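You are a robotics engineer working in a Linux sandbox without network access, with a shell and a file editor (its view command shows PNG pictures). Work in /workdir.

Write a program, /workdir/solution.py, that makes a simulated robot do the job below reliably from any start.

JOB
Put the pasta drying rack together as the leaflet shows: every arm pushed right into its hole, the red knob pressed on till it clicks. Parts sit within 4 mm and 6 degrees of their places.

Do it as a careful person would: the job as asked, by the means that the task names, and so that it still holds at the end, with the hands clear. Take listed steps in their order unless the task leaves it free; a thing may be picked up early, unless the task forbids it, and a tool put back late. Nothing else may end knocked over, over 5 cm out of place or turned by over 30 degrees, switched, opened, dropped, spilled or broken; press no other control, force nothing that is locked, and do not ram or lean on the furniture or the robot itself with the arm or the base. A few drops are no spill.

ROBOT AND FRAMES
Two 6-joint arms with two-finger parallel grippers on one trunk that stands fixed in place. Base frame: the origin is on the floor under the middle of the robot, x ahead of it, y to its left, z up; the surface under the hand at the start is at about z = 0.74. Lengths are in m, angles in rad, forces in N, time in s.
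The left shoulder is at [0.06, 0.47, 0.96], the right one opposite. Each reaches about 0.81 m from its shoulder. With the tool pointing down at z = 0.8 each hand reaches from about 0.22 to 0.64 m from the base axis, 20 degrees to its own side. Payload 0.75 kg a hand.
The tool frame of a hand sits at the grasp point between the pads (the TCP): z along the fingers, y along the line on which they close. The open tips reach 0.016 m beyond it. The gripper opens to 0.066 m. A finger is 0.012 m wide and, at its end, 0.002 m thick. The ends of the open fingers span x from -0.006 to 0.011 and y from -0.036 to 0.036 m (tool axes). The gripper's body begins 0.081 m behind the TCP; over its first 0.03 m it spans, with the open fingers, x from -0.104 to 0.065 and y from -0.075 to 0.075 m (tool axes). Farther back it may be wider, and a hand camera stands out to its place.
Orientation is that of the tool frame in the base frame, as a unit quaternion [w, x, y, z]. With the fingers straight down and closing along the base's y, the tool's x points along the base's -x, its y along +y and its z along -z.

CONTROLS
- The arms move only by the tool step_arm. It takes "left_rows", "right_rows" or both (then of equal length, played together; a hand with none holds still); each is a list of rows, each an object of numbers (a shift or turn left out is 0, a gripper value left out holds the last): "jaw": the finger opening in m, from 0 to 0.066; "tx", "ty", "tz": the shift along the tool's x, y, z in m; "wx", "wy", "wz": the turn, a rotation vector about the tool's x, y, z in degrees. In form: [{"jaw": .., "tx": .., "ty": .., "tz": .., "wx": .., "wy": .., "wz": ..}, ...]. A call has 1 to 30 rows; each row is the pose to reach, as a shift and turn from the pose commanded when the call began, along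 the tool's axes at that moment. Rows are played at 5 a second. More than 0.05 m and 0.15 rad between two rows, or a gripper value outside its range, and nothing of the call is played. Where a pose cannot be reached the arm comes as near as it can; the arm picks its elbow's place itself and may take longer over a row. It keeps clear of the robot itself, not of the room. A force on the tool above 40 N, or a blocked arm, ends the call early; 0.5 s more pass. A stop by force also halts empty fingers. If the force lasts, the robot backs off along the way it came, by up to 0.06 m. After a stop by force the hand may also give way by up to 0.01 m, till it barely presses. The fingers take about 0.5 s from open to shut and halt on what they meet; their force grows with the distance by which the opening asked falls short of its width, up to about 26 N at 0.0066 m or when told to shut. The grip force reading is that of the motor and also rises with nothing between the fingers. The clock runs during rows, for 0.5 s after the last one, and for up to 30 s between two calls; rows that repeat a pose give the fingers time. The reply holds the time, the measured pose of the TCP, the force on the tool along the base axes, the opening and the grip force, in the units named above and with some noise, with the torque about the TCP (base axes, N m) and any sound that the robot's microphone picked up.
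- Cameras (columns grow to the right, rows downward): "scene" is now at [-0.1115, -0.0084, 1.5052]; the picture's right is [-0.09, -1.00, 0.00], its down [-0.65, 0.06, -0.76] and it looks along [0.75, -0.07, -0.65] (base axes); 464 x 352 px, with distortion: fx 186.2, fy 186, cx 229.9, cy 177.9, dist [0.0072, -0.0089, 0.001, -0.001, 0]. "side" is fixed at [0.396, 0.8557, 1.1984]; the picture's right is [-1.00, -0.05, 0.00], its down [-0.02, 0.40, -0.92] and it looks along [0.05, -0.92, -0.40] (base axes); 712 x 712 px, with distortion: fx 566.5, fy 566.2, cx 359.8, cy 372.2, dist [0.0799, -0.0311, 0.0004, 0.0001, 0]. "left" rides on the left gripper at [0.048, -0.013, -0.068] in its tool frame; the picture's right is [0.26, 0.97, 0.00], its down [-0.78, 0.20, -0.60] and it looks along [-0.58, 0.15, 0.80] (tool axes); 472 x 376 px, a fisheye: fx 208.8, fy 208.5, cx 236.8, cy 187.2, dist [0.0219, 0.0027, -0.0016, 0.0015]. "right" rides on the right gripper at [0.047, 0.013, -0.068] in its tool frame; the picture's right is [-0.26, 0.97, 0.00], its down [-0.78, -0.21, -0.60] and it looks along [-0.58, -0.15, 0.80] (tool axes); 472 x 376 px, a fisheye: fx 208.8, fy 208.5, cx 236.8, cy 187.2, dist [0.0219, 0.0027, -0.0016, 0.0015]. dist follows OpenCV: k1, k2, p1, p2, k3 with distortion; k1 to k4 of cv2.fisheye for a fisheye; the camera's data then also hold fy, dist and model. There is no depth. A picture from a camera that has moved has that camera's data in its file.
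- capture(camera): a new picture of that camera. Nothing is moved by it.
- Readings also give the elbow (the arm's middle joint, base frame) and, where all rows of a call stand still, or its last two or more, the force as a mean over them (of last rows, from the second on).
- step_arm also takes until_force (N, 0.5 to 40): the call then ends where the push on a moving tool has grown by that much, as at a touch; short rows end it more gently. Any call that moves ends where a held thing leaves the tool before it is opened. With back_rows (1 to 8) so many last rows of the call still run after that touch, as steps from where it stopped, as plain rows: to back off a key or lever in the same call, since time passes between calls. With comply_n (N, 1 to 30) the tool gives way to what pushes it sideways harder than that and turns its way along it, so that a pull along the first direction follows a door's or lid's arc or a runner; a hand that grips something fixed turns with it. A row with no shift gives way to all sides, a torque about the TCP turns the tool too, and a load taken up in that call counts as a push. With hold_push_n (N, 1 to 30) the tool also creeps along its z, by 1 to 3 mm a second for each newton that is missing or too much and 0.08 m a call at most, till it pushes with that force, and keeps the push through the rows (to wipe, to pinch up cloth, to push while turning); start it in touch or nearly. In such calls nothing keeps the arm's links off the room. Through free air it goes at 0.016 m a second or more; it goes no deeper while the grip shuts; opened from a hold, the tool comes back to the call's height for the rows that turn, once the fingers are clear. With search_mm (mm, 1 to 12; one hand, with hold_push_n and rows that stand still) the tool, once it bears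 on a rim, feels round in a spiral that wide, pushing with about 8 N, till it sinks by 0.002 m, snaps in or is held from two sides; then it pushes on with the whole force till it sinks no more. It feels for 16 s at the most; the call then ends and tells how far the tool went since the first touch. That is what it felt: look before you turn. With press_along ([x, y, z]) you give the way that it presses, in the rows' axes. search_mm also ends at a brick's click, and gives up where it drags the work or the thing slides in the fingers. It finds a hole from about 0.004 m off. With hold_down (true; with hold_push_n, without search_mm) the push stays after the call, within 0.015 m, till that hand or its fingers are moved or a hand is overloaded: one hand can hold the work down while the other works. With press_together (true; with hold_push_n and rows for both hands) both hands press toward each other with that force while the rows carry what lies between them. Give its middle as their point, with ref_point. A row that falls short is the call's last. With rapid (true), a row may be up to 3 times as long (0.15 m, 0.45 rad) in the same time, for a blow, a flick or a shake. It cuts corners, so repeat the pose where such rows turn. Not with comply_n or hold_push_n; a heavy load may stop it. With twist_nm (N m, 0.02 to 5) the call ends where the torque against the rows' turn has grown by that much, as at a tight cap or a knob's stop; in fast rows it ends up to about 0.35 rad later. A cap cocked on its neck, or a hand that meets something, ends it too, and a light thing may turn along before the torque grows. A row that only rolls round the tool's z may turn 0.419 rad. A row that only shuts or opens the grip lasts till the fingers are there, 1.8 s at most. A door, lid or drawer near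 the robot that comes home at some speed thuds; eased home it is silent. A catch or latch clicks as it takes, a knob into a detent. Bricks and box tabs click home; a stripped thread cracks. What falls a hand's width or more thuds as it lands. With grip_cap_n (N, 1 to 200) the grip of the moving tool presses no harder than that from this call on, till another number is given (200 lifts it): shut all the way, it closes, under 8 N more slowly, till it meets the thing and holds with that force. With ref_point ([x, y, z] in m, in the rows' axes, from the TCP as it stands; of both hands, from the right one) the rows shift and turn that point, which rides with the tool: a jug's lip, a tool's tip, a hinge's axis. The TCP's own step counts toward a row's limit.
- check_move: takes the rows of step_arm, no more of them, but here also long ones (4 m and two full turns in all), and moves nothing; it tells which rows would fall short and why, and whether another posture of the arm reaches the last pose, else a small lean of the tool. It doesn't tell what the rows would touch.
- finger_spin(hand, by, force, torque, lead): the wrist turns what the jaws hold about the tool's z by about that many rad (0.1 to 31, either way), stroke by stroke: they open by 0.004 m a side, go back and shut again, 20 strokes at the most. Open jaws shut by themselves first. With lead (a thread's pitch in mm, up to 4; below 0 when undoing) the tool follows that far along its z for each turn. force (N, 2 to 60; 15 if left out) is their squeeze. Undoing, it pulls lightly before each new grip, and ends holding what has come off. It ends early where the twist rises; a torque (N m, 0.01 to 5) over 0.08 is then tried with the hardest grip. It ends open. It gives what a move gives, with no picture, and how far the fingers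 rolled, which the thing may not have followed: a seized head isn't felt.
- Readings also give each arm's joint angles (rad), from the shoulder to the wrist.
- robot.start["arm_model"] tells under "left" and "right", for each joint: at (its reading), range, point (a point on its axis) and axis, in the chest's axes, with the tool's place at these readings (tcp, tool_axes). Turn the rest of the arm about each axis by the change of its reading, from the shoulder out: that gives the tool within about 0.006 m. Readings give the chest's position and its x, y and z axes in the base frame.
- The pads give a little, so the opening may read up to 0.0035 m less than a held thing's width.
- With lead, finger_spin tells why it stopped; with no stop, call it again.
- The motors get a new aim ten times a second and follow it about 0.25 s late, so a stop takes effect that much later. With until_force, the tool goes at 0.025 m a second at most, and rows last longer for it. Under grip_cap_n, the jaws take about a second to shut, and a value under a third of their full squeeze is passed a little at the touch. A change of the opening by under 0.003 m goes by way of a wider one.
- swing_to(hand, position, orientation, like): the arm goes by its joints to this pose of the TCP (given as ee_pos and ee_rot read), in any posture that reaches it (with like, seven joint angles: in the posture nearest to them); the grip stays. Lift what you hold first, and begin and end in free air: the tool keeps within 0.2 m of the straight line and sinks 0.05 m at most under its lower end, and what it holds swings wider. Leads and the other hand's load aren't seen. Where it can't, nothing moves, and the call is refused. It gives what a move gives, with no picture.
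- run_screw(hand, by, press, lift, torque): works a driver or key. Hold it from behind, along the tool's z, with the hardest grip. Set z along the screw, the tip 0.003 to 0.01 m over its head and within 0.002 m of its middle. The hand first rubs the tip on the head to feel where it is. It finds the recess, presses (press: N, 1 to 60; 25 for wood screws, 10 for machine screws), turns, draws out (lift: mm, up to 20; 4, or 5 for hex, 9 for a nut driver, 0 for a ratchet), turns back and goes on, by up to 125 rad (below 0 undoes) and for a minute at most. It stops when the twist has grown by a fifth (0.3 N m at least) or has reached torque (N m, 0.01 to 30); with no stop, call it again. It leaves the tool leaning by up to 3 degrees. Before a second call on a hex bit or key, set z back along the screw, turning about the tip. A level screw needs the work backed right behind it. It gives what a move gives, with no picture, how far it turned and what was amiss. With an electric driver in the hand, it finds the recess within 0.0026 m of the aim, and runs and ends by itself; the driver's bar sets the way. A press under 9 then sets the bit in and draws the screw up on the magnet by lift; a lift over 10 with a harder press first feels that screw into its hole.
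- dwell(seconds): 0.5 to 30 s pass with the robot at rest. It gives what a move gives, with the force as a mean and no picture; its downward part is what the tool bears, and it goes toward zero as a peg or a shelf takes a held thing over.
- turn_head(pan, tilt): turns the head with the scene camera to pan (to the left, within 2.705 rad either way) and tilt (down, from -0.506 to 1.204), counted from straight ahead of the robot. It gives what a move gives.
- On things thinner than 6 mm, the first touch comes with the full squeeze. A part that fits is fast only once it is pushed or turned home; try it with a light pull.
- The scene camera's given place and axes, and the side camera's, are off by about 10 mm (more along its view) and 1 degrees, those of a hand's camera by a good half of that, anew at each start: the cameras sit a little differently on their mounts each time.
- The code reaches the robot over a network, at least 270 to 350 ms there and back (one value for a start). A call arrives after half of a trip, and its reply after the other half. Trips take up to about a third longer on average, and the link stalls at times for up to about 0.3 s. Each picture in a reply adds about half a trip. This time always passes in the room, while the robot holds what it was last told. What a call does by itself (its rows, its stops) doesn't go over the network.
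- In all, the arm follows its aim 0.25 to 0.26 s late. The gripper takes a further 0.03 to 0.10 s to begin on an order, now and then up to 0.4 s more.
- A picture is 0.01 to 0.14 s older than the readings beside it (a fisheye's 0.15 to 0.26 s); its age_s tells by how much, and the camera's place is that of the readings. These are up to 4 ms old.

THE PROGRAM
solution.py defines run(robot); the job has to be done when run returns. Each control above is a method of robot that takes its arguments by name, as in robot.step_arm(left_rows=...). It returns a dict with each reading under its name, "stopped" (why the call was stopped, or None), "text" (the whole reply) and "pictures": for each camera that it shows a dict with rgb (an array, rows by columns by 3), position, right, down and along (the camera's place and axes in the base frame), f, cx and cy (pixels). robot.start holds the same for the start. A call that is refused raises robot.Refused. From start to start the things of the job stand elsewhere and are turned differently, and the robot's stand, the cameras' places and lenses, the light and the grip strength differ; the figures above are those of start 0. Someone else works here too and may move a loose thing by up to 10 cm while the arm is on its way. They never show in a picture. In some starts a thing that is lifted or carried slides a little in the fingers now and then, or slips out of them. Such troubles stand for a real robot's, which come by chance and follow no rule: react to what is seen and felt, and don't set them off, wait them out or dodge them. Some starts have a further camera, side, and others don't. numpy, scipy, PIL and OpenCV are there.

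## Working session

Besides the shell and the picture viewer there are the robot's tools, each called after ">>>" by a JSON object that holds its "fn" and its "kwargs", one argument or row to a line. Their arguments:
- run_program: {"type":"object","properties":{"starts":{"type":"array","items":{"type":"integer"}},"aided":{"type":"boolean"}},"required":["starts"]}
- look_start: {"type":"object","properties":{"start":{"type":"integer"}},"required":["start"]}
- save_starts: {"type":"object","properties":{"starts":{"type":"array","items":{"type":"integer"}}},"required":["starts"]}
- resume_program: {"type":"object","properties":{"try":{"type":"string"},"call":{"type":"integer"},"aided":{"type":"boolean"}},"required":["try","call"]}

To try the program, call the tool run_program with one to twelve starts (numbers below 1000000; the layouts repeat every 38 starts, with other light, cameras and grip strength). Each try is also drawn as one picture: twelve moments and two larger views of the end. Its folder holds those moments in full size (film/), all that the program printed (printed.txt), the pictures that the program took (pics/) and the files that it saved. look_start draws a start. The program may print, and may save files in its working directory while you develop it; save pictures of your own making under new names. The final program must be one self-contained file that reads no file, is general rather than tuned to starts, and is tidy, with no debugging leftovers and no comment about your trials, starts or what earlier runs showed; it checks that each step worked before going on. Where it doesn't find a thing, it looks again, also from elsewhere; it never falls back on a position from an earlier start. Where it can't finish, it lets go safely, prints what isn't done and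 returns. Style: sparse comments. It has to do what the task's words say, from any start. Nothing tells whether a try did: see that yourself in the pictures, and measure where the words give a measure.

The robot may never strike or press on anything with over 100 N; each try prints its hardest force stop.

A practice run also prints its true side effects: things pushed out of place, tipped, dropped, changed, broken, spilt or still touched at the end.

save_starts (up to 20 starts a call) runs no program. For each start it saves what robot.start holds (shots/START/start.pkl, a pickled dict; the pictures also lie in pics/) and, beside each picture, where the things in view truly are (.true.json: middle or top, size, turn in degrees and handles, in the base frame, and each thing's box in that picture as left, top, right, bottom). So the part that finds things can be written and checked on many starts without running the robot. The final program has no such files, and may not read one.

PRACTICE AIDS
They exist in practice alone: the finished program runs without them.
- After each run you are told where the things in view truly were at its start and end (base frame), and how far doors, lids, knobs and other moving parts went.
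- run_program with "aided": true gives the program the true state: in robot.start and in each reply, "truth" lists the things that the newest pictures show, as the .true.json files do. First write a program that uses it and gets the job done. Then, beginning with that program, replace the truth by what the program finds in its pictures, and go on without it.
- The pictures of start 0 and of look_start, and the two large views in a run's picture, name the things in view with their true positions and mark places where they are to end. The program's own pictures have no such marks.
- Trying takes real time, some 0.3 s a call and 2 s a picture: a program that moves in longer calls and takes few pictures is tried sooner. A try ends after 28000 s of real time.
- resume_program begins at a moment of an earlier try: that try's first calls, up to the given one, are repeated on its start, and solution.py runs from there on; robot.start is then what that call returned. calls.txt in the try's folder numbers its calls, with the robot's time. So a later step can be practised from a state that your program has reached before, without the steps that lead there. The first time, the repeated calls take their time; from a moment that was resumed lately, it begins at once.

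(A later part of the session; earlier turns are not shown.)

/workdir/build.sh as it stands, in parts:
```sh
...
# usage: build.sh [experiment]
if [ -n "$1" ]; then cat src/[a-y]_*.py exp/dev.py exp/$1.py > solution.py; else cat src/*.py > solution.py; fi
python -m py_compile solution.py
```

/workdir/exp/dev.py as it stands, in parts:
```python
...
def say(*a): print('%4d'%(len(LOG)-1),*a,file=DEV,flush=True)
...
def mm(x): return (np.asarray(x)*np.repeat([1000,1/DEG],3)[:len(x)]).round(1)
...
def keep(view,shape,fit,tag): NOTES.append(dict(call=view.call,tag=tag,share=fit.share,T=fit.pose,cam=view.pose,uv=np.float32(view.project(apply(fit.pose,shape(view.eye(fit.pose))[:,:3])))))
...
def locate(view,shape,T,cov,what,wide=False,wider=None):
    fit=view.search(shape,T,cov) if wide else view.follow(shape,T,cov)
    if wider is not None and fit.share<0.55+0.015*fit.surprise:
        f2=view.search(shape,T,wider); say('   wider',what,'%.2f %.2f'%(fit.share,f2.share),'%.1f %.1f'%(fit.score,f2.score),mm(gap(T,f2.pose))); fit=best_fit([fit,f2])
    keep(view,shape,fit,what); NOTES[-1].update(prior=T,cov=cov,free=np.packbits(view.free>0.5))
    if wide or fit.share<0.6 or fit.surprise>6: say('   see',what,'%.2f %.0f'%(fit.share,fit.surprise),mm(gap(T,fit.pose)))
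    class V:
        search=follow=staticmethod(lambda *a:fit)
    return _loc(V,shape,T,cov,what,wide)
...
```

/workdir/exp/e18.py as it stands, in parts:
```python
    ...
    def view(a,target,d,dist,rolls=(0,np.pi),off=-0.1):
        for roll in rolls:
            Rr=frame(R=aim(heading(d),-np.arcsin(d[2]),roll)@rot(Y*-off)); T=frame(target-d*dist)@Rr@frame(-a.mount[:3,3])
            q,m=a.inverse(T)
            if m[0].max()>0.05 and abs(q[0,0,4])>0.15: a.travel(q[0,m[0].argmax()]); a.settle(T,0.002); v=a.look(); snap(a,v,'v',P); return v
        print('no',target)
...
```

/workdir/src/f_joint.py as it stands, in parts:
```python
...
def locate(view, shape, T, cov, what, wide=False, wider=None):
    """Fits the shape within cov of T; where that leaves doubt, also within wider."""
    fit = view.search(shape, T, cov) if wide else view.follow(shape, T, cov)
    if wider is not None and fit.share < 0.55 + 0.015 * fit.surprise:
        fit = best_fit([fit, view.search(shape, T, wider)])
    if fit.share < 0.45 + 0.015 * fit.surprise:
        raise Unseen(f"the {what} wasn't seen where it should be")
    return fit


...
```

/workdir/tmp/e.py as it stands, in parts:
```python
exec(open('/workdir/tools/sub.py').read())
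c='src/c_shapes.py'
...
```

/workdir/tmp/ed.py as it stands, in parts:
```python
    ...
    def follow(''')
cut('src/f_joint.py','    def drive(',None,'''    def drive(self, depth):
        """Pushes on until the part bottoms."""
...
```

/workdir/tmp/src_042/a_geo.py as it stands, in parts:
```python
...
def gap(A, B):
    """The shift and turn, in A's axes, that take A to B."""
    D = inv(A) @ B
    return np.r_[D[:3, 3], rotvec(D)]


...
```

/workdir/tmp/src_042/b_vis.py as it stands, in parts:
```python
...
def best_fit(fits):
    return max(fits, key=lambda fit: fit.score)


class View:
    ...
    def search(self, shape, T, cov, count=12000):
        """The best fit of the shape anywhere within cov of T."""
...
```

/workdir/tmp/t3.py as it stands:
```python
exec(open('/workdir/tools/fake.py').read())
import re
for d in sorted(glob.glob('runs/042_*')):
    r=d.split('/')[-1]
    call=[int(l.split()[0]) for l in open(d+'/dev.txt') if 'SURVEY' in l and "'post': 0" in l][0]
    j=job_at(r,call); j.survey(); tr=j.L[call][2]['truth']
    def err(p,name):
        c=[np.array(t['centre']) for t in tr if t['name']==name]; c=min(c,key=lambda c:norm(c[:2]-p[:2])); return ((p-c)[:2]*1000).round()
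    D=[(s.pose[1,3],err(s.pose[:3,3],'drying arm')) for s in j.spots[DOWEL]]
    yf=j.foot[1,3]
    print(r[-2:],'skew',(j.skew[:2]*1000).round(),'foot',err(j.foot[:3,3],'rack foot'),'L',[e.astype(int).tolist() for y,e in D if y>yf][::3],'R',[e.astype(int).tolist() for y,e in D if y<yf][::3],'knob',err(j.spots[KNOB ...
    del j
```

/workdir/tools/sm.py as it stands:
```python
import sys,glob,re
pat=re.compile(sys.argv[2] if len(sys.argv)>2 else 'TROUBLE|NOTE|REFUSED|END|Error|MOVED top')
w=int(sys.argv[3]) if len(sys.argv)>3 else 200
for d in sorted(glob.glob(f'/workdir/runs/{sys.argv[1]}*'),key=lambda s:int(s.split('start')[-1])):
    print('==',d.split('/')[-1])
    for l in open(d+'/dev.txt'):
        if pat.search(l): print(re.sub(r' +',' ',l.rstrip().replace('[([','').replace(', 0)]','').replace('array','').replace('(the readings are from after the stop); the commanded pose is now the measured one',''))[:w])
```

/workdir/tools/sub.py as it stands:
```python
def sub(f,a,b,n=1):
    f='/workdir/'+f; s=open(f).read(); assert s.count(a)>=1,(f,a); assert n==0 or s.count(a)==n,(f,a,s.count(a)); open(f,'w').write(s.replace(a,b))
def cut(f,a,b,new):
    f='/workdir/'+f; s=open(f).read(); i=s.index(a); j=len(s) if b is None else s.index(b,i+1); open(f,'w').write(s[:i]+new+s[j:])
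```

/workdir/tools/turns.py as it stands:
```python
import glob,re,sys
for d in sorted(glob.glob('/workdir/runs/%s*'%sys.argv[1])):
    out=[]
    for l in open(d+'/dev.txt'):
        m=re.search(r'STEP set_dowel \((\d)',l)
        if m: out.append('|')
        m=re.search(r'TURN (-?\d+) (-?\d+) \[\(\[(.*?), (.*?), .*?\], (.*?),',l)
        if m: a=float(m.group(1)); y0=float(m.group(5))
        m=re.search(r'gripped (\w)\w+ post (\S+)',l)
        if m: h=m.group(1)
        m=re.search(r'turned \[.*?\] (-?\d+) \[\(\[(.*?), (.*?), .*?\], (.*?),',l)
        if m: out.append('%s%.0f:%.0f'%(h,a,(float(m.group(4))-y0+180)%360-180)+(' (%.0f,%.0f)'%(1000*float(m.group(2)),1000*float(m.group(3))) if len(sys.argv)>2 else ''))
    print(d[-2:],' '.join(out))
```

```bash
cd /workdir; cat > tmp/p.py <<'EOF'
exec(open('/workdir/tools/sub.py').read())
sub('src/f_joint.py',"""    if wider is not None and fit.share < 0.55 + 0.015 * fit.surprise:
        fit = best_fit([fit, view.search(shape, T, wider)])
""","""    if wider is not None and fit.share < 0.72:
        other = view.search(shape, T, wider)
        fit = other if other.score > fit.score + 3 else fit
""")
cut('exp/dev.py',"    if wider is not None and","    keep(view,shape,fit,what)","""    if wider is not None and fit.share<0.72:
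        f2=view.search(shape,T,wider)
        if f2.score>fit.score+3: say('   wider',what,'%.2f %.2f'%(fit.share,f2.share),'%.1f %.1f'%(fit.score,f2.score),mm(gap(T,f2.pose)),mm(gap(T,fit.pose))); fit=f2
""")
EOF
python tmp/p.py; ./build.sh full; python tmp/t3.py; rm -rf runs/04[345]_*/{pics,film,log.pkl}
```

```text
50 skew [ 19. -14.] foot [ 15. -11.] L [[15, -16], [9, -16]] R [[21, -6], [19, 2]] knob [18. -4.]
51 skew [-1. 11.] foot [ 5. -4.] L [[-2, -9], [-3, -7]] R [[7, 3], [7, 3]] knob [9. 2.]
52 skew [30.  7.] foot [14.  8.] L [[12, -3], [8, -7]] R [[16, 14], [11, 17]] knob [12. 15.]
53 skew [-7. 10.] foot [17. -2.] L [[14, 9], [16, 7]] R [[5, 12], [7, 6]] knob [8. 2.]
54 skew [35. -7.] foot [14.  1.] L [[13, 0], [13, 3]] R [[7, 3], [11, 7]] knob [-1.  8.]
55 skew [17.  1.] foot [19. -5.] L [[21, -4], [18, -10]] R [[19, -4], [19, 0]] knob [18. -3.]
56 skew [-11.   5.] foot [19.  0.] L [[11, 3], [21, 11]] R [[8, -5], [15, -4]] knob [ 30. -12.]
57 skew [-6.  2.] foot [13.  4.] L [[4, 1], [8, 2]] R [[3, 6], [7, 3]] knob [0. 1.]
58 skew [ 1. -7.] foot [15. -2.] L [[14, -3], [18, -7]] R [[3, -5], [6, -2]] knob [  9. -10.]
59 skew [23.  4.] foot [21. -1.] L [[-24, -2], [22, -4]] R [[15, 10], [13, 10]] knob [-7. 10.]
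60 skew [ 2. 15.] foot [13. -4.] L [[10, -3], [10, -3]] R [[15, 2], [17, 2]] knob [15.  2.]
61 skew [39.  1.] foot [30.  9.] L [[17, 2], [17, 3]] R [[-21, 6], [25, 13]] knob [26. 13.]
```

>>> {"fn": "run_program", "kwargs": {
  "starts": [76,77,78,79,80,81,82,83,84,85,86,87],
  "aided": true
}}

```text
start 76: the program ran to its end; ended at 1053 s after 772 calls; force stops 0; side effects: none; picture: runs/046_start76/film.png
truly, at the start (base frame, m): rack foot middle [0.412, 0.001, 0.753], turned 110.0 degrees; rack post middle [0.695, 0.236, 0.862], turned -60.0 degrees; drying arm middle [0.393, 0.295, 0.77], turned -99.0 degrees; drying arm middle [0.424, -0.346, 0.77], turned -64.0 degrees; drying arm middle [0.441, 0.288, 0.77], turned -99.0 degrees; drying arm middle [0.467, -0.325, 0.77], turned -64.0 degrees; drying arm middle [0.488, 0.28, 0.77], turned -99.0 degrees; drying arm middle [0.51, -0.304, 0.77], turned -64.0 degrees; drying arm middle [0.535, 0.273, 0.77], turned -99.0 degrees; drying arm middle [0.553, -0.283, 0.77], turned -64.0 degrees; top knob middle [0.615, -0.248, 0.773], turned 112.0 degrees; drying board middle [0.518, 0.276, 0.756], turned -99.0 degrees; drying board middle [0.535, -0.291, 0.754], turned -64.0 degrees
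truly, at the end (base frame, m): rack foot middle [0.46, -0.001, 0.753], turned 58.0 degrees; rack post middle [0.46, -0.001, 0.867], turned -121.0 degrees; drying arm middle [0.525, 0.013, 0.865], turned 12.0 degrees; drying arm middle [0.494, 0.056, 0.914], turned 59.0 degrees; drying arm middle [0.475, -0.065, 0.898], turned -78.0 degrees; drying arm middle [0.405, 0.035, 0.881], turned 147.0 degrees; drying arm middle [0.446, 0.064, 0.964], turned 102.0 degrees; drying arm middle [0.427, -0.058, 0.848], turned -120.0 degrees; drying arm middle [0.396, -0.015, 0.931], turned 12.0 degrees; drying arm middle [0.516, -0.037, 0.947], turned -33.0 degrees; top knob middle [0.46, -0.001, 1.0], turned 96.0 degrees

start 77: the program ran to its end; ended at 1092 s after 752 calls; force stops 0; side effects: none; picture: runs/046_start77/film.png
truly, at the start (base frame, m): rack foot middle [0.599, -0.068, 0.753], turned 26.0 degrees; rack post middle [0.58, 0.299, 0.874], turned -107.0 degrees; drying arm middle [0.333, 0.178, 0.77], turned -71.0 degrees; drying arm middle [0.351, -0.37, 0.77], turned -90.0 degrees; drying arm middle [0.379, 0.193, 0.77], turned -71.0 degrees; drying arm middle [0.399, -0.37, 0.77], turned -90.0 degrees; drying arm middle [0.424, 0.209, 0.77], turned -71.0 degrees; drying arm middle [0.447, -0.37, 0.77], turned -90.0 degrees; drying arm middle [0.469, 0.225, 0.77], turned -71.0 degrees; drying arm middle [0.495, -0.37, 0.77], turned -90.0 degrees; top knob middle [0.65, -0.32, 0.761], turned 125.0 degrees; drying board middle [0.453, 0.219, 0.756], turned -71.0 degrees; drying board middle [0.475, -0.37, 0.754], turned -90.0 degrees
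truly, at the end (base frame, m): rack foot middle [0.471, -0.019, 0.753], turned -28.0 degrees; rack post middle [0.471, -0.019, 0.867], turned -118.0 degrees; drying arm middle [0.534, 0.001, 0.865], turned 18.0 degrees; drying arm middle [0.439, -0.077, 0.848], turned 61.0 degrees; drying arm middle [0.452, 0.044, 0.964], turned 107.0 degrees; drying arm middle [0.501, 0.04, 0.914], turned -117.0 degrees; drying arm middle [0.489, -0.083, 0.898], turned -74.0 degrees; drying arm middle [0.53, -0.049, 0.947], turned 153.0 degrees; drying arm middle [0.407, -0.039, 0.931], turned 17.0 degrees; drying arm middle [0.412, 0.012, 0.881], turned -28.0 degrees; top knob middle [0.471, -0.019, 1.0], turned 129.0 degrees; drying board middle [0.475, -0.37, 0.754], turned -90.0 degrees

start 78: the program ran to its end; ended at 1098 s after 781 calls; force stops 2, the hardest at 40 N; side effects: none; picture: runs/046_start78/film.png
truly, at the start (base frame, m): rack foot middle [0.388, 0.034, 0.753], turned -103.0 degrees; rack post middle [0.661, 0.045, 0.862], turned 81.0 degrees; drying arm middle [0.315, 0.308, 0.77], turned -86.0 degrees; drying arm middle [0.343, -0.256, 0.77], turned -87.0 degrees; drying arm middle [0.363, 0.312, 0.77], turned -86.0 degrees; drying arm middle [0.391, -0.253, 0.77], turned -87.0 degrees; drying arm middle [0.411, 0.316, 0.77], turned -86.0 degrees; drying arm middle [0.439, -0.251, 0.77], turned -87.0 degrees; drying arm middle [0.459, 0.319, 0.77], turned -86.0 degrees; drying arm middle [0.487, -0.248, 0.77], turned -87.0 degrees; top knob middle [0.658, -0.237, 0.761], turned 89.0 degrees; drying board middle [0.441, 0.318, 0.756], turned -86.0 degrees; drying board middle [0.467, -0.249, 0.754], turned -87.0 degrees
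truly, at the end (base frame, m): rack foot middle [0.448, -0.003, 0.753], turned -165.0 degrees; rack post middle [0.448, -0.003, 0.867], turned 16.0 degrees; drying arm middle [0.512, 0.014, 0.848], turned 15.0 degrees; drying arm middle [0.39, 0.029, 0.865], turned -29.0 degrees; drying arm middle [0.465, -0.067, 0.881], turned -76.0 degrees; drying arm middle [0.48, 0.055, 0.898], turned -118.0 degrees; drying arm middle [0.384, -0.022, 0.914], turned -163.0 degrees; drying arm middle [0.507, -0.033, 0.931], turned 153.0 degrees; drying arm middle [0.431, 0.061, 0.947], turned 105.0 degrees; drying arm middle [0.415, -0.06, 0.964], turned -120.0 degrees; top knob middle [0.448, -0.003, 1.0], turned 90.0 degrees; drying board middle [0.441, 0.318, 0.756], turned -86.0 degrees; drying board middle [0.471, -0.249, 0.754], turned -87.0 degrees

start 79: the program ran to its end; ended at 955 s after 693 calls; force stops 0; side effects: none; picture: runs/046_start79/film.png
truly, at the start (base frame, m): rack foot middle [0.547, 0.104, 0.753], turned 2.0 degrees; rack post middle [0.427, 0.226, 0.862], turned -167.0 degrees; drying arm middle [0.47, 0.308, 0.77], turned -87.0 degrees; drying arm middle [0.479, -0.259, 0.77], turned -93.0 degrees; drying arm middle [0.517, 0.311, 0.77], turned -87.0 degrees; drying arm middle [0.527, -0.262, 0.77], turned -93.0 degrees; drying arm middle [0.565, 0.314, 0.77], turned -87.0 degrees; drying arm middle [0.575, -0.264, 0.77], turned -93.0 degrees; drying arm middle [0.613, 0.316, 0.77], turned -87.0 degrees; drying arm middle [0.623, -0.266, 0.77], turned -93.0 degrees; top knob middle [0.73, -0.298, 0.773], turned 30.0 degrees; drying board middle [0.595, 0.315, 0.756], turned -87.0 degrees; drying board middle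 [0.603, -0.265, 0.754], turned -93.0 degrees
truly, at the end (base frame, m): rack foot middle [0.483, 0.01, 0.753], turned -73.0 degrees; rack post middle [0.483, 0.01, 0.867], turned 17.0 degrees; drying arm middle [0.547, 0.029, 0.848], turned 16.0 degrees; drying arm middle [0.424, 0.041, 0.865], turned -27.0 degrees; drying arm middle [0.502, -0.054, 0.881], turned -74.0 degrees; drying arm middle [0.513, 0.069, 0.898], turned 63.0 degrees; drying arm middle [0.419, -0.008, 0.914], turned 16.0 degrees; drying arm middle [0.542, -0.02, 0.931], turned -27.0 degrees; drying arm middle [0.464, 0.074, 0.947], turned -73.0 degrees; drying arm middle [0.454, -0.049, 0.964], turned -117.0 degrees; top knob middle [0.483, 0.01, 1.0], turned 46.0 degrees

start 80: the program ran to its end; ended at 874 s after 673 calls; force stops 0; side effects: none; picture: runs/046_start80/film.png
truly, at the start (base frame, m): rack foot middle [0.451, 0.028, 0.753], turned -68.0 degrees; rack post middle [0.609, 0.153, 0.862], turned 158.0 degrees; drying arm middle [0.411, 0.304, 0.77], turned -88.0 degrees; drying arm middle [0.414, -0.197, 0.77], turned -113.0 degrees; drying arm middle [0.459, 0.306, 0.77], turned -88.0 degrees; drying arm middle [0.458, -0.216, 0.77], turned -113.0 degrees; drying arm middle [0.507, 0.307, 0.77], turned -88.0 degrees; drying arm middle [0.502, -0.236, 0.77], turned -113.0 degrees; drying arm middle [0.555, 0.308, 0.77], turned -88.0 degrees; drying arm middle [0.546, -0.255, 0.77], turned -113.0 degrees; top knob middle [0.626, -0.32, 0.773], turned 14.0 degrees; drying board middle [0.528, -0.247, 0.754], turned -113.0 degrees; drying board middle [0.537, 0.308, 0.756], turned -88.0 degrees
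truly, at the end (base frame, m): rack foot middle [0.465, 0.03, 0.753], turned -167.0 degrees; rack post middle [0.465, 0.03, 0.867], turned 13.0 degrees; drying arm middle [0.529, 0.046, 0.848], turned 14.0 degrees; drying arm middle [0.408, 0.064, 0.865], turned -31.0 degrees; drying arm middle [0.479, -0.035, 0.881], turned -77.0 degrees; drying arm middle [0.431, -0.027, 0.964], turned -121.0 degrees; drying arm middle [0.4, 0.014, 0.914], turned 13.0 degrees; drying arm middle [0.522, -0.005, 0.931], turned -31.0 degrees; drying arm middle [0.45, 0.094, 0.947], turned -77.0 degrees; drying arm middle [0.499, 0.087, 0.898], turned 59.0 degrees; top knob middle [0.465, 0.03, 1.0], turned 10.0 degrees

start 81: the program ran to its end; ended at 1147 s after 820 calls; force stops 0; side effects: none; picture: runs/046_start81/film.png
truly, at the start (base frame, m): rack foot middle [0.555, -0.079, 0.753], turned -137.0 degrees; rack post middle [0.646, 0.076, 0.862], turned -163.0 degrees; drying arm middle [0.325, 0.224, 0.77], turned -89.0 degrees; drying arm middle [0.335, -0.376, 0.77], turned -84.0 degrees; drying arm middle [0.373, 0.225, 0.77], turned -89.0 degrees; drying arm middle [0.383, -0.371, 0.77], turned -84.0 degrees; drying arm middle [0.421, 0.225, 0.77], turned -89.0 degrees; drying arm middle [0.431, -0.366, 0.77], turned -84.0 degrees; drying arm middle [0.469, 0.226, 0.77], turned -89.0 degrees; drying arm middle [0.478, -0.361, 0.77], turned -84.0 degrees; top knob middle [0.605, -0.394, 0.773], turned 122.0 degrees; drying board middle [0.451, 0.225, 0.756], turned -89.0 degrees
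truly, at the end (base frame, m): rack foot middle [0.465, -0.013, 0.753], turned -118.0 degrees; rack post middle [0.465, -0.013, 0.867], turned -118.0 degrees; drying arm middle [0.529, 0.005, 0.865], turned 15.0 degrees; drying arm middle [0.436, -0.072, 0.848], turned 64.0 degrees; drying arm middle [0.447, 0.051, 0.964], turned 106.0 degrees; drying arm middle [0.525, -0.042, 0.947], turned 154.0 degrees; drying arm middle [0.402, -0.032, 0.931], turned -163.0 degrees; drying arm middle [0.496, 0.046, 0.914], turned -118.0 degrees; drying arm middle [0.485, -0.076, 0.898], turned -73.0 degrees; drying arm middle [0.406, 0.017, 0.881], turned -27.0 degrees; top knob middle [0.465, -0.013, 1.0], turned -148.0 degrees; drying board middle [0.459, -0.364, 0.754], turned -84.0 degrees

start 82: the program ran to its end; ended at 1152 s after 793 calls; force stops 0; side effects: none; picture: runs/046_start82/film.png
truly, at the start (base frame, m): rack foot middle [0.511, 0.115, 0.753], turned 180.0 degrees; rack post middle [0.638, 0.08, 0.862], turned -158.0 degrees; drying arm middle [0.399, 0.376, 0.77], turned -91.0 degrees; drying arm middle [0.406, -0.173, 0.77], turned -107.0 degrees; drying arm middle [0.447, 0.375, 0.77], turned -91.0 degrees; drying arm middle [0.452, -0.188, 0.77], turned -107.0 degrees; drying arm middle [0.495, 0.375, 0.77], turned -91.0 degrees; drying arm middle [0.498, -0.202, 0.77], turned -107.0 degrees; drying arm middle [0.543, 0.374, 0.77], turned -91.0 degrees; drying arm middle [0.544, -0.216, 0.77], turned -107.0 degrees; top knob middle [0.618, -0.183, 0.773], turned 30.0 degrees; drying board middle [0.525, 0.374, 0.756], turned -91.0 degrees; drying board middle [0.524, -0.21, 0.754], turned -107.0 degrees
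truly, at the end (base frame, m): rack foot middle [0.455, 0.068, 0.753], turned 102.0 degrees; rack post middle [0.455, 0.068, 0.867], turned 12.0 degrees; drying arm middle [0.443, 0.134, 0.947], turned 100.0 degrees; drying arm middle [0.418, 0.013, 0.964], turned -123.0 degrees; drying arm middle [0.39, 0.055, 0.914], turned -168.0 degrees; drying arm middle [0.51, 0.032, 0.931], turned -33.0 degrees; drying arm middle [0.466, 0.003, 0.881], turned -80.0 degrees; drying arm middle [0.49, 0.125, 0.897], turned 58.0 degrees; drying arm middle [0.519, 0.083, 0.848], turned 13.0 degrees; drying arm middle [0.398, 0.104, 0.865], turned 148.0 degrees; top knob middle [0.455, 0.068, 1.0], turned 85.0 degrees; drying board middle [0.524, 0.374, 0.756], turned -91.0 degrees

start 83: the program ran to its end; ended at 927 s after 688 calls; force stops 0; side effects: none; picture: runs/046_start83/film.png
truly, at the start (base frame, m): rack foot middle [0.442, 0.156, 0.753], turned 104.0 degrees; rack post middle [0.658, 0.297, 0.862], turned 164.0 degrees; drying arm middle [0.341, 0.379, 0.77], turned -90.0 degrees; drying arm middle [0.34, -0.203, 0.77], turned -85.0 degrees; drying arm middle [0.389, 0.379, 0.77], turned -90.0 degrees; drying arm middle [0.387, -0.199, 0.77], turned -85.0 degrees; drying arm middle [0.437, 0.379, 0.77], turned -90.0 degrees; drying arm middle [0.435, -0.195, 0.77], turned -85.0 degrees; drying arm middle [0.485, 0.38, 0.77], turned -90.0 degrees; drying arm middle [0.483, -0.191, 0.77], turned -85.0 degrees; top knob middle [0.611, -0.184, 0.773], turned 107.0 degrees; drying board middle [0.467, 0.38, 0.756], turned -90.0 degrees; drying board middle [0.463, -0.192, 0.754], turned -85.0 degrees
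truly, at the end (base frame, m): rack foot middle [0.45, 0.027, 0.753], turned 16.0 degrees; rack post middle [0.45, 0.027, 0.867], turned 16.0 degrees; drying arm middle [0.467, -0.037, 0.881], turned -75.0 degrees; drying arm middle [0.392, 0.059, 0.865], turned -29.0 degrees; drying arm middle [0.386, 0.01, 0.914], turned -164.0 degrees; drying arm middle [0.481, 0.086, 0.898], turned -118.0 degrees; drying arm middle [0.433, 0.091, 0.947], turned 105.0 degrees; drying arm middle [0.419, -0.031, 0.964], turned -118.0 degrees; drying arm middle [0.514, 0.045, 0.848], turned 15.0 degrees; drying arm middle [0.509, -0.003, 0.931], turned -27.0 degrees; top knob middle [0.45, 0.028, 1.0], turned 93.0 degrees; drying board middle [0.466, 0.38, 0.756], turned -90.0 degrees

start 84: the program ran to its end; ended at 1038 s after 715 calls; force stops 0; side effects: none; picture: runs/046_start84/film.png
truly, at the start (base frame, m): rack foot middle [0.473, 0.133, 0.753], turned -92.0 degrees; rack post middle [0.649, 0.117, 0.862], turned -18.0 degrees; drying arm middle [0.351, 0.364, 0.77], turned -87.0 degrees; drying arm middle [0.377, -0.207, 0.77], turned -91.0 degrees; drying arm middle [0.399, 0.366, 0.77], turned -87.0 degrees; drying arm middle [0.425, -0.208, 0.77], turned -91.0 degrees; drying arm middle [0.447, 0.368, 0.77], turned -87.0 degrees; drying arm middle [0.473, -0.209, 0.77], turned -91.0 degrees; drying arm middle [0.495, 0.37, 0.77], turned -87.0 degrees; drying arm middle [0.521, -0.21, 0.77], turned -91.0 degrees; top knob middle [0.64, -0.178, 0.773], turned -103.0 degrees; drying board middle [0.477, 0.369, 0.756], turned -87.0 degrees; drying board middle [0.501, -0.21, 0.754], turned -91.0 degrees
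truly, at the end (base frame, m): rack foot middle [0.451, 0.01, 0.753], turned -118.0 degrees; rack post middle [0.451, 0.01, 0.867], turned -118.0 degrees; drying arm middle [0.515, 0.029, 0.865], turned 16.0 degrees; drying arm middle [0.422, -0.049, 0.848], turned 64.0 degrees; drying arm middle [0.47, -0.054, 0.898], turned -74.0 degrees; drying arm middle [0.392, 0.04, 0.881], turned -27.0 degrees; drying arm middle [0.389, -0.012, 0.931], turned -161.0 degrees; drying arm middle [0.484, 0.068, 0.914], turned 61.0 degrees; drying arm middle [0.433, 0.073, 0.964], turned -73.0 degrees; drying arm middle [0.511, -0.02, 0.947], turned -27.0 degrees; top knob middle [0.451, 0.01, 1.0], turned -58.0 degrees; drying board middle [0.474, 0.37, 0.756], turned -87.0 degrees

start 85: the program ran to its end; ended at 1042 s after 756 calls; force stops 0; side effects: none; picture: runs/046_start85/film.png
truly, at the start (base frame, m): rack foot middle [0.558, 0.087, 0.753], turned 136.0 degrees; rack post middle [0.444, 0.302, 0.862], turned -50.0 degrees; drying arm middle [0.349, 0.43, 0.77], turned -90.0 degrees; drying arm middle [0.363, -0.166, 0.77], turned -92.0 degrees; drying arm middle [0.397, 0.43, 0.77], turned -90.0 degrees; drying arm middle [0.411, -0.167, 0.77], turned -92.0 degrees; drying arm middle [0.445, 0.43, 0.77], turned -90.0 degrees; drying arm middle [0.459, -0.168, 0.77], turned -92.0 degrees; drying arm middle [0.493, 0.43, 0.77], turned -90.0 degrees; drying arm middle [0.507, -0.17, 0.77], turned -92.0 degrees; top knob middle [0.636, -0.175, 0.773], turned -118.0 degrees; drying board middle [0.475, 0.43, 0.756], turned -90.0 degrees
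truly, at the end (base frame, m): rack foot middle [0.457, 0.067, 0.753], turned 138.0 degrees; rack post middle [0.457, 0.067, 0.867], turned -132.0 degrees; drying arm middle [0.454, 0.133, 0.964], turned 93.0 degrees; drying arm middle [0.414, 0.017, 0.848], turned 49.0 degrees; drying arm middle [0.391, 0.065, 0.931], turned -178.0 degrees; drying arm middle [0.508, 0.024, 0.947], turned -41.0 degrees; drying arm middle [0.46, 0.001, 0.898], turned -88.0 degrees; drying arm middle [0.503, 0.116, 0.914], turned 47.0 degrees; drying arm middle [0.524, 0.07, 0.865], turned 3.0 degrees; drying arm middle [0.408, 0.111, 0.881], turned 139.0 degrees; top knob middle [0.457, 0.067, 1.0], turned -54.0 degrees; drying board middle [0.472, 0.43, 0.756], turned -90.0 degrees

start 86: the program ran to its end; ended at 1239 s after 908 calls; force stops 0; side effects: none; picture: runs/046_start86/film.png
truly, at the start (base frame, m): rack foot middle [0.38, -0.052, 0.753], turned 130.0 degrees; rack post middle [0.602, 0.087, 0.862], turned -59.0 degrees; drying arm middle [0.285, 0.266, 0.77], turned -93.0 degrees; drying arm middle [0.279, -0.284, 0.77], turned -101.0 degrees; drying arm middle [0.333, 0.263, 0.77], turned -93.0 degrees; drying arm middle [0.326, -0.294, 0.77], turned -101.0 degrees; drying arm middle [0.381, 0.26, 0.77], turned -93.0 degrees; drying arm middle [0.373, -0.303, 0.77], turned -101.0 degrees; drying arm middle [0.429, 0.258, 0.77], turned -93.0 degrees; drying arm middle [0.42, -0.312, 0.77], turned -101.0 degrees; top knob middle [0.517, -0.327, 0.773], turned -56.0 degrees; drying board middle [0.411, 0.259, 0.756], turned -93.0 degrees; drying board middle [0.401, -0.308, 0.754], turned -101.0 degrees
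truly, at the end (base frame, m): rack foot middle [0.456, 0.01, 0.753], turned 58.0 degrees; rack post middle [0.456, 0.01, 0.867], turned -122.0 degrees; drying arm middle [0.471, -0.055, 0.898], turned -77.0 degrees; drying arm middle [0.421, -0.047, 0.848], turned 58.0 degrees; drying arm middle [0.391, -0.005, 0.931], turned -167.0 degrees; drying arm middle [0.489, 0.067, 0.914], turned -121.0 degrees; drying arm middle [0.521, 0.023, 0.865], turned 12.0 degrees; drying arm middle [0.511, -0.026, 0.947], turned 147.0 degrees; drying arm middle [0.442, 0.075, 0.964], turned 102.0 degrees; drying arm middle [0.399, 0.045, 0.881], turned -32.0 degrees; top knob middle [0.456, 0.01, 1.0], turned -105.0 degrees; drying board middle [0.401, -0.308, 0.754], turned -101.0 degrees; drying board middle [0.411, 0.259, 0.756], turned -93.0 degrees

start 87: the program ran to its end; ended at 1163 s after 806 calls; force stops 0; side effects: none; picture: runs/046_start87/film.png
truly, at the start (base frame, m): rack foot middle [0.468, 0.079, 0.753], turned -148.0 degrees; rack post middle [0.631, 0.348, 0.874], turned -92.0 degrees; drying arm middle [0.355, 0.325, 0.77], turned -94.0 degrees; drying arm middle [0.335, -0.287, 0.77], turned -68.0 degrees; drying arm middle [0.402, 0.321, 0.77], turned -94.0 degrees; drying arm middle [0.38, -0.269, 0.77], turned -68.0 degrees; drying arm middle [0.45, 0.318, 0.77], turned -94.0 degrees; drying arm middle [0.424, -0.251, 0.77], turned -68.0 degrees; drying arm middle [0.498, 0.314, 0.77], turned -94.0 degrees; drying arm middle [0.468, -0.232, 0.77], turned -68.0 degrees; top knob middle [0.571, -0.167, 0.773], turned 67.0 degrees; drying board middle [0.48, 0.315, 0.756], turned -94.0 degrees; drying board middle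 [0.45, -0.24, 0.754], turned -68.0 degrees
truly, at the end (base frame, m): rack foot middle [0.437, 0.023, 0.753], turned -122.0 degrees; rack post middle [0.437, 0.023, 0.867], turned -122.0 degrees; drying arm middle [0.452, -0.042, 0.898], turned -77.0 degrees; drying arm middle [0.403, -0.034, 0.848], turned 59.0 degrees; drying arm middle [0.373, 0.008, 0.931], turned -167.0 degrees; drying arm middle [0.38, 0.057, 0.881], turned -31.0 degrees; drying arm middle [0.424, 0.088, 0.964], turned 102.0 degrees; drying arm middle [0.494, -0.012, 0.947], turned 149.0 degrees; drying arm middle [0.502, 0.035, 0.865], turned 11.0 degrees; drying arm middle [0.474, 0.079, 0.914], turned -123.0 degrees; top knob middle [0.437, 0.023, 1.0], turned 50.0 degrees; drying board middle [0.479, 0.316, 0.756], turned -94.0 degrees; drying board middle [0.45, -0.24, 0.754], turned -68.0 degrees
```

```bash
cd /workdir; python tools/sm.py 046 'TROUBLE|NOTE(?!.*snap)|REFUSED|END|Error|MOVED top|PUT BACK|wider' 190; python tools/turns.py 046; cat > tools/fin.py <<'EOF'
# final true state from the last truth in each log (last SURVEY line + knob)
import sys,glob,re
for d in sorted(glob.glob(f'/workdir/runs/{sys.argv[1]}*'),key=lambda s:int(s.split('start')[-1])):
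    L=open(d+'/dev.txt').read().split('\n'); last=[l for l in L if 'SURVEY' in l][-1]
    print(d.split('start')[-1],last[last.rindex('{'):] if '{0:' in last else last[-80:])
EOF
python tools/fin.py 046
```

```text
== 046_start76
 700 wider hole 0.63 0.67 37.5 46.0 [-7.1 7.5 -2.5 -1.5 2.4 0.8] [-4.9 5.5 -1.6 -1.7 1.9 0.5]
 772 END real=1032 {'step_arm': 485, 'swing_to': 204, 'turn_head': 0, 'capture': 224}
== 046_start77
 553 wider held arm 0.66 0.88 8.0 17.8 [ 1.8 0.5 0.5 -0.1 -20.8 0. ] [ 2.5 0.7 16.6 -1.6 -5.8 0. ]
 553 TROUBLE Stuck('the arm has swung in the fingers') [('set_dowel', 1635), ('insert_dowel', 1587)]
 561 PUT BACK
 610 wider hole 0.70 0.73 42.7 46.1 [ 1.9 1. 2.6 1.9 -0.5 4.5] [1.1 0.7 4.8 1.9 0. 0.5]
 731 wider hole 0.49 0.53 21.4 25.0 [10.6 -3.6 0.1 -0.8 -2.5 -2.3] [ 0.2 0.8 -1. 0.2 -0.4 1.7]
 752 END real=1020 {'step_arm': 471, 'swing_to': 230, 'turn_head': 0, 'capture': 218}
== 046_start78
 69 NOTE swing_to ['stopped (left hand): the force on the tool passed its limit at 40 N ']
 70 TROUBLE Trouble('the left arm was stopped on its way: stopped (left hand): the force on the tool passed its limit at 40 N ') [('set_post', 1500), ('bring', 1435), ('travel', 874)]
 72 NOTE swing_to ['stopped (left hand): the force on the tool passed its limit at 40 N ']
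 73 TROUBLE Trouble('the left arm was stopped on its way: stopped (left hand): the force on the tool passed its limit at 40 N ') [('set_post', 1498), ('g', 1747), ('survey', 1249), ('park', 
 86 wider held post 0.68 0.68 18.0 21.1 [ -1.5 -64. 10.3 -19.3 0.5 0.5] [ -1.5 -63.9 10.3 -19.2 0.6 0.5]
 265 wider hole 0.67 0.69 48.3 52.5 [ 2.8 -6.1 0.4 -0.3 0.3 -0. ] [ 3. -5.5 0.4 -0.1 0.2 -0.1]
 593 TROUBLE Unseen("arm 6 wasn't seen in its hole") [('set_dowel', 1636), ('seat_dowel', 1619), ('g', 1747), ('gauge', 1604)]
 761 wider hole 0.52 0.60 26.0 31.2 [ 0.7 20.4 0.6 5.1 -0.4 1. ] [-0. 0.8 -1.1 0.5 -0. -0.2]
 781 END real=1000 {'step_arm': 434, 'swing_to': 227, 'turn_head': 0, 'capture': 223}
== 046_start79
 480 wider hole 0.72 0.75 53.9 58.2 [ 0. -0.3 -0.1 -0.4 0.3 1.6] [-0.2 -0.4 -0.1 -0.1 0.1 0. ]
 693 END real=849 {'step_arm': 369, 'swing_to': 191, 'turn_head': 0, 'capture': 189}
== 046_start80
 520 NOTE step_arm ['stopped in row 2 (left hand): the held thing left the tool; the commanded pose is now the measured one']
 673 END real=816 {'step_arm': 356, 'swing_to': 167, 'turn_head': 0, 'capture': 193}
== 046_start81
 398 wider hole 0.66 0.67 52.9 56.0 [-1.9 2.8 0.2 1.6 -0.8 0.8] [ 0.6 0.1 0.3 0.9 -1.5 0.5]
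 487 NOTE step_arm ['stopped in row 2 (right hand): the held thing left the tool; the commanded pose is now the measured one']
 820 END real=1089 {'step_arm': 516, 'swing_to': 211, 'turn_head': 0, 'capture': 232}
== 046_start82
 793 END real=1028 {'step_arm': 498, 'swing_to': 225, 'turn_head': 0, 'capture': 209}
== 046_start83
 475 wider hole 0.71 0.76 51.2 57.7 [-0.1 -0. 0.3 -1.4 -0.4 1.8] [-0. 0.3 0.3 -0.9 -0.7 0.2]
 496 wider hole 0.72 0.75 51.1 55.7 [-0.4 -0. -0.2 -0.9 0.3 1.5] [-0.2 0.7 -0.2 -0.2 -0. 0.1]
 503 TROUBLE Unseen("arm 6 wasn't seen in its hole") [('set_dowel', 1636), ('seat_dowel', 1619), ('g', 1747), ('gauge', 1604)]
 672 wider hole 0.62 0.67 38.8 44.3 [ 0.3 -4.5 -0.3 -0.7 0. -2.6] [ 0.3 0.3 -0. 0. -0.1 0.1]
 688 END real=841 {'step_arm': 363, 'swing_to': 194, 'turn_head': 0, 'capture': 190}
== 046_start84
 310 NOTE step_arm ['stopped in row 6 (right hand): the held thing left the tool; the commanded pose is now the measured one']
 389 wider hole 0.71 0.72 54.3 57.4 [-0.9 -4.4 0.4 0. -0.5 0. ] [-1. -4.2 0.4 0.1 -0.5 0. ]
 715 END real=905 {'step_arm': 403, 'swing_to': 202, 'turn_head': 0, 'capture': 197}
== 046_start85
 617 TROUBLE Unseen("arm 7 wasn't seen in its hole") [('set_dowel', 1636), ('seat_dowel', 1619), ('g', 1747), ('gauge', 1604)]
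 756 END real=942 {'step_arm': 430, 'swing_to': 195, 'turn_head': 0, 'capture': 217}
== 046_start86
 639 wider hole 0.68 0.72 41.8 46.2 [ 0.7 0.2 0. 0.1 -0.3 -0.1] [ 0.7 0. -2. 0. -0.6 -3.4]
 791 TROUBLE Trouble("the arm wouldn't go in") [('set_dowel', 1635), ('insert_dowel', 1592), ('enter', 1124)]
 908 END real=1180 {'step_arm': 578, 'swing_to': 235, 'turn_head': 0, 'capture': 254}
== 046_start87
 567 wider hole 0.71 0.73 54.6 58.2 [ 0.5 -0.3 0.1 -0.5 -0.4 0.3] [-0.9 -1. 0.2 -1. 0.4 -0.8]
 610 wider hole 0.69 0.70 42.3 45.6 [ 2.2 0.3 -0.6 -0. 0.1 -4.3] [ 1.5 -0.1 -0.6 -0.1 0.2 -3.7]
 806 END real=1069 {'step_arm': 493, 'swing_to': 211, 'turn_head': 0, 'capture': 249}
76 | r-25:-28 | r57:59 | r31:33 | l60:64 | l23:26 | r64:67 | | r87:88
77 | r-37:-39 | r67:63 | l29:32 | r61:63 | l19:21 | r72:69 | | r95:96
78 | l20:22 | l28:30 | l61:64 | l26:28 | r59:61 | r21:16 | l76:78 |
79 | | r35:31 | l68:71 | l23:25 | r68:71 | | r88:89 |
80 | | | l77:76 | l27:30 | l68:71 | | l86:84 |
81 | r39:41 | l62:66 | l21:23 | r62:62 | l21:24 | r70:74 | | r86:89
82 | l90:92 l-83:-79 l90:91 l-95:-90 l90:90 l-95:-98 | l28:31 | l66:68 | l20:21 | l69:71 | | l84:83 |
83 | | l21:23 | l63:66 | l23:26 | l68:71 | | l85:85 |
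84 | | l60:62 | l22:26 | l60:64 | l22:26 | l67:69 | | l86:89
85 | l32:33 | l64:68 | l23:24 | l62:66 | l22:25 | l66:71 | | l88:76
86 | l-43:-46 | l63:68 | l21:22 | l62:64 | l25:28 | r64:67 | | r85:85
87 | l46:48 | l64:68 | l20:23 | l62:66 | l21:24 | l65:69 | | l82:85
76 {0: 29.1, 1: 28.5, 2: 29.3, 3: 28.5, 4: 28.6, 5: 29.5, 6: 28.4, 7: 28.5}
77 {0: 28.3, 1: 28.9, 2: 28.4, 3: 28.5, 4: 28.8, 5: 28.2, 6: 28.8, 7: 29.2}
78 {0: 29.0, 1: 28.8, 2: 29.0, 3: 28.8, 4: 28.5, 5: 28.4, 6: 29.0, 7: 28.6}
79 {0: 28.5, 1: 28.4, 2: 28.2, 3: 28.8, 4: 28.5, 5: 28.8, 6: 29.2, 7: 28.8}
80 {0: 29.0, 1: 28.6, 2: 28.5, 3: 28.6, 4: 28.1, 5: 28.1, 6: 29.3, 7: 28.6}
81 {0: 29.3, 1: 28.5, 2: 28.8, 3: 27.9, 4: 28.4, 5: 29.2, 6: 28.4, 7: 29.5}
82 {0: 29.3, 1: 27.6, 2: 29.1, 3: 28.1, 4: 28.7, 5: 29.3, 6: 27.9, 7: 28.7}
83 {0: 28.8, 1: 28.3, 2: 28.8, 3: 27.9, 4: 28.8, 5: 29.7, 6: 28.8, 7: 28.8}
84 {0: 28.4, 1: 28.2, 2: 28.8, 3: 28.2, 4: 28.3, 5: 29.2, 6: 27.9, 7: 29.5}
85 {0: 29.1, 1: 27.9, 2: 28.4, 3: 28.9, 4: 27.8, 5: 29.0, 6: 28.3, 7: 28.9}
86 {0: 27.6, 1: 28.7, 2: 28.1, 3: 28.5, 4: 28.6, 5: 28.3, 6: 28.7, 7: 28.7}
87 {0: 28.6, 1: 28.7, 2: 28.6, 3: 28.3, 4: 28.4, 5: 29.3, 6: 28.6, 7: 28.7}
```

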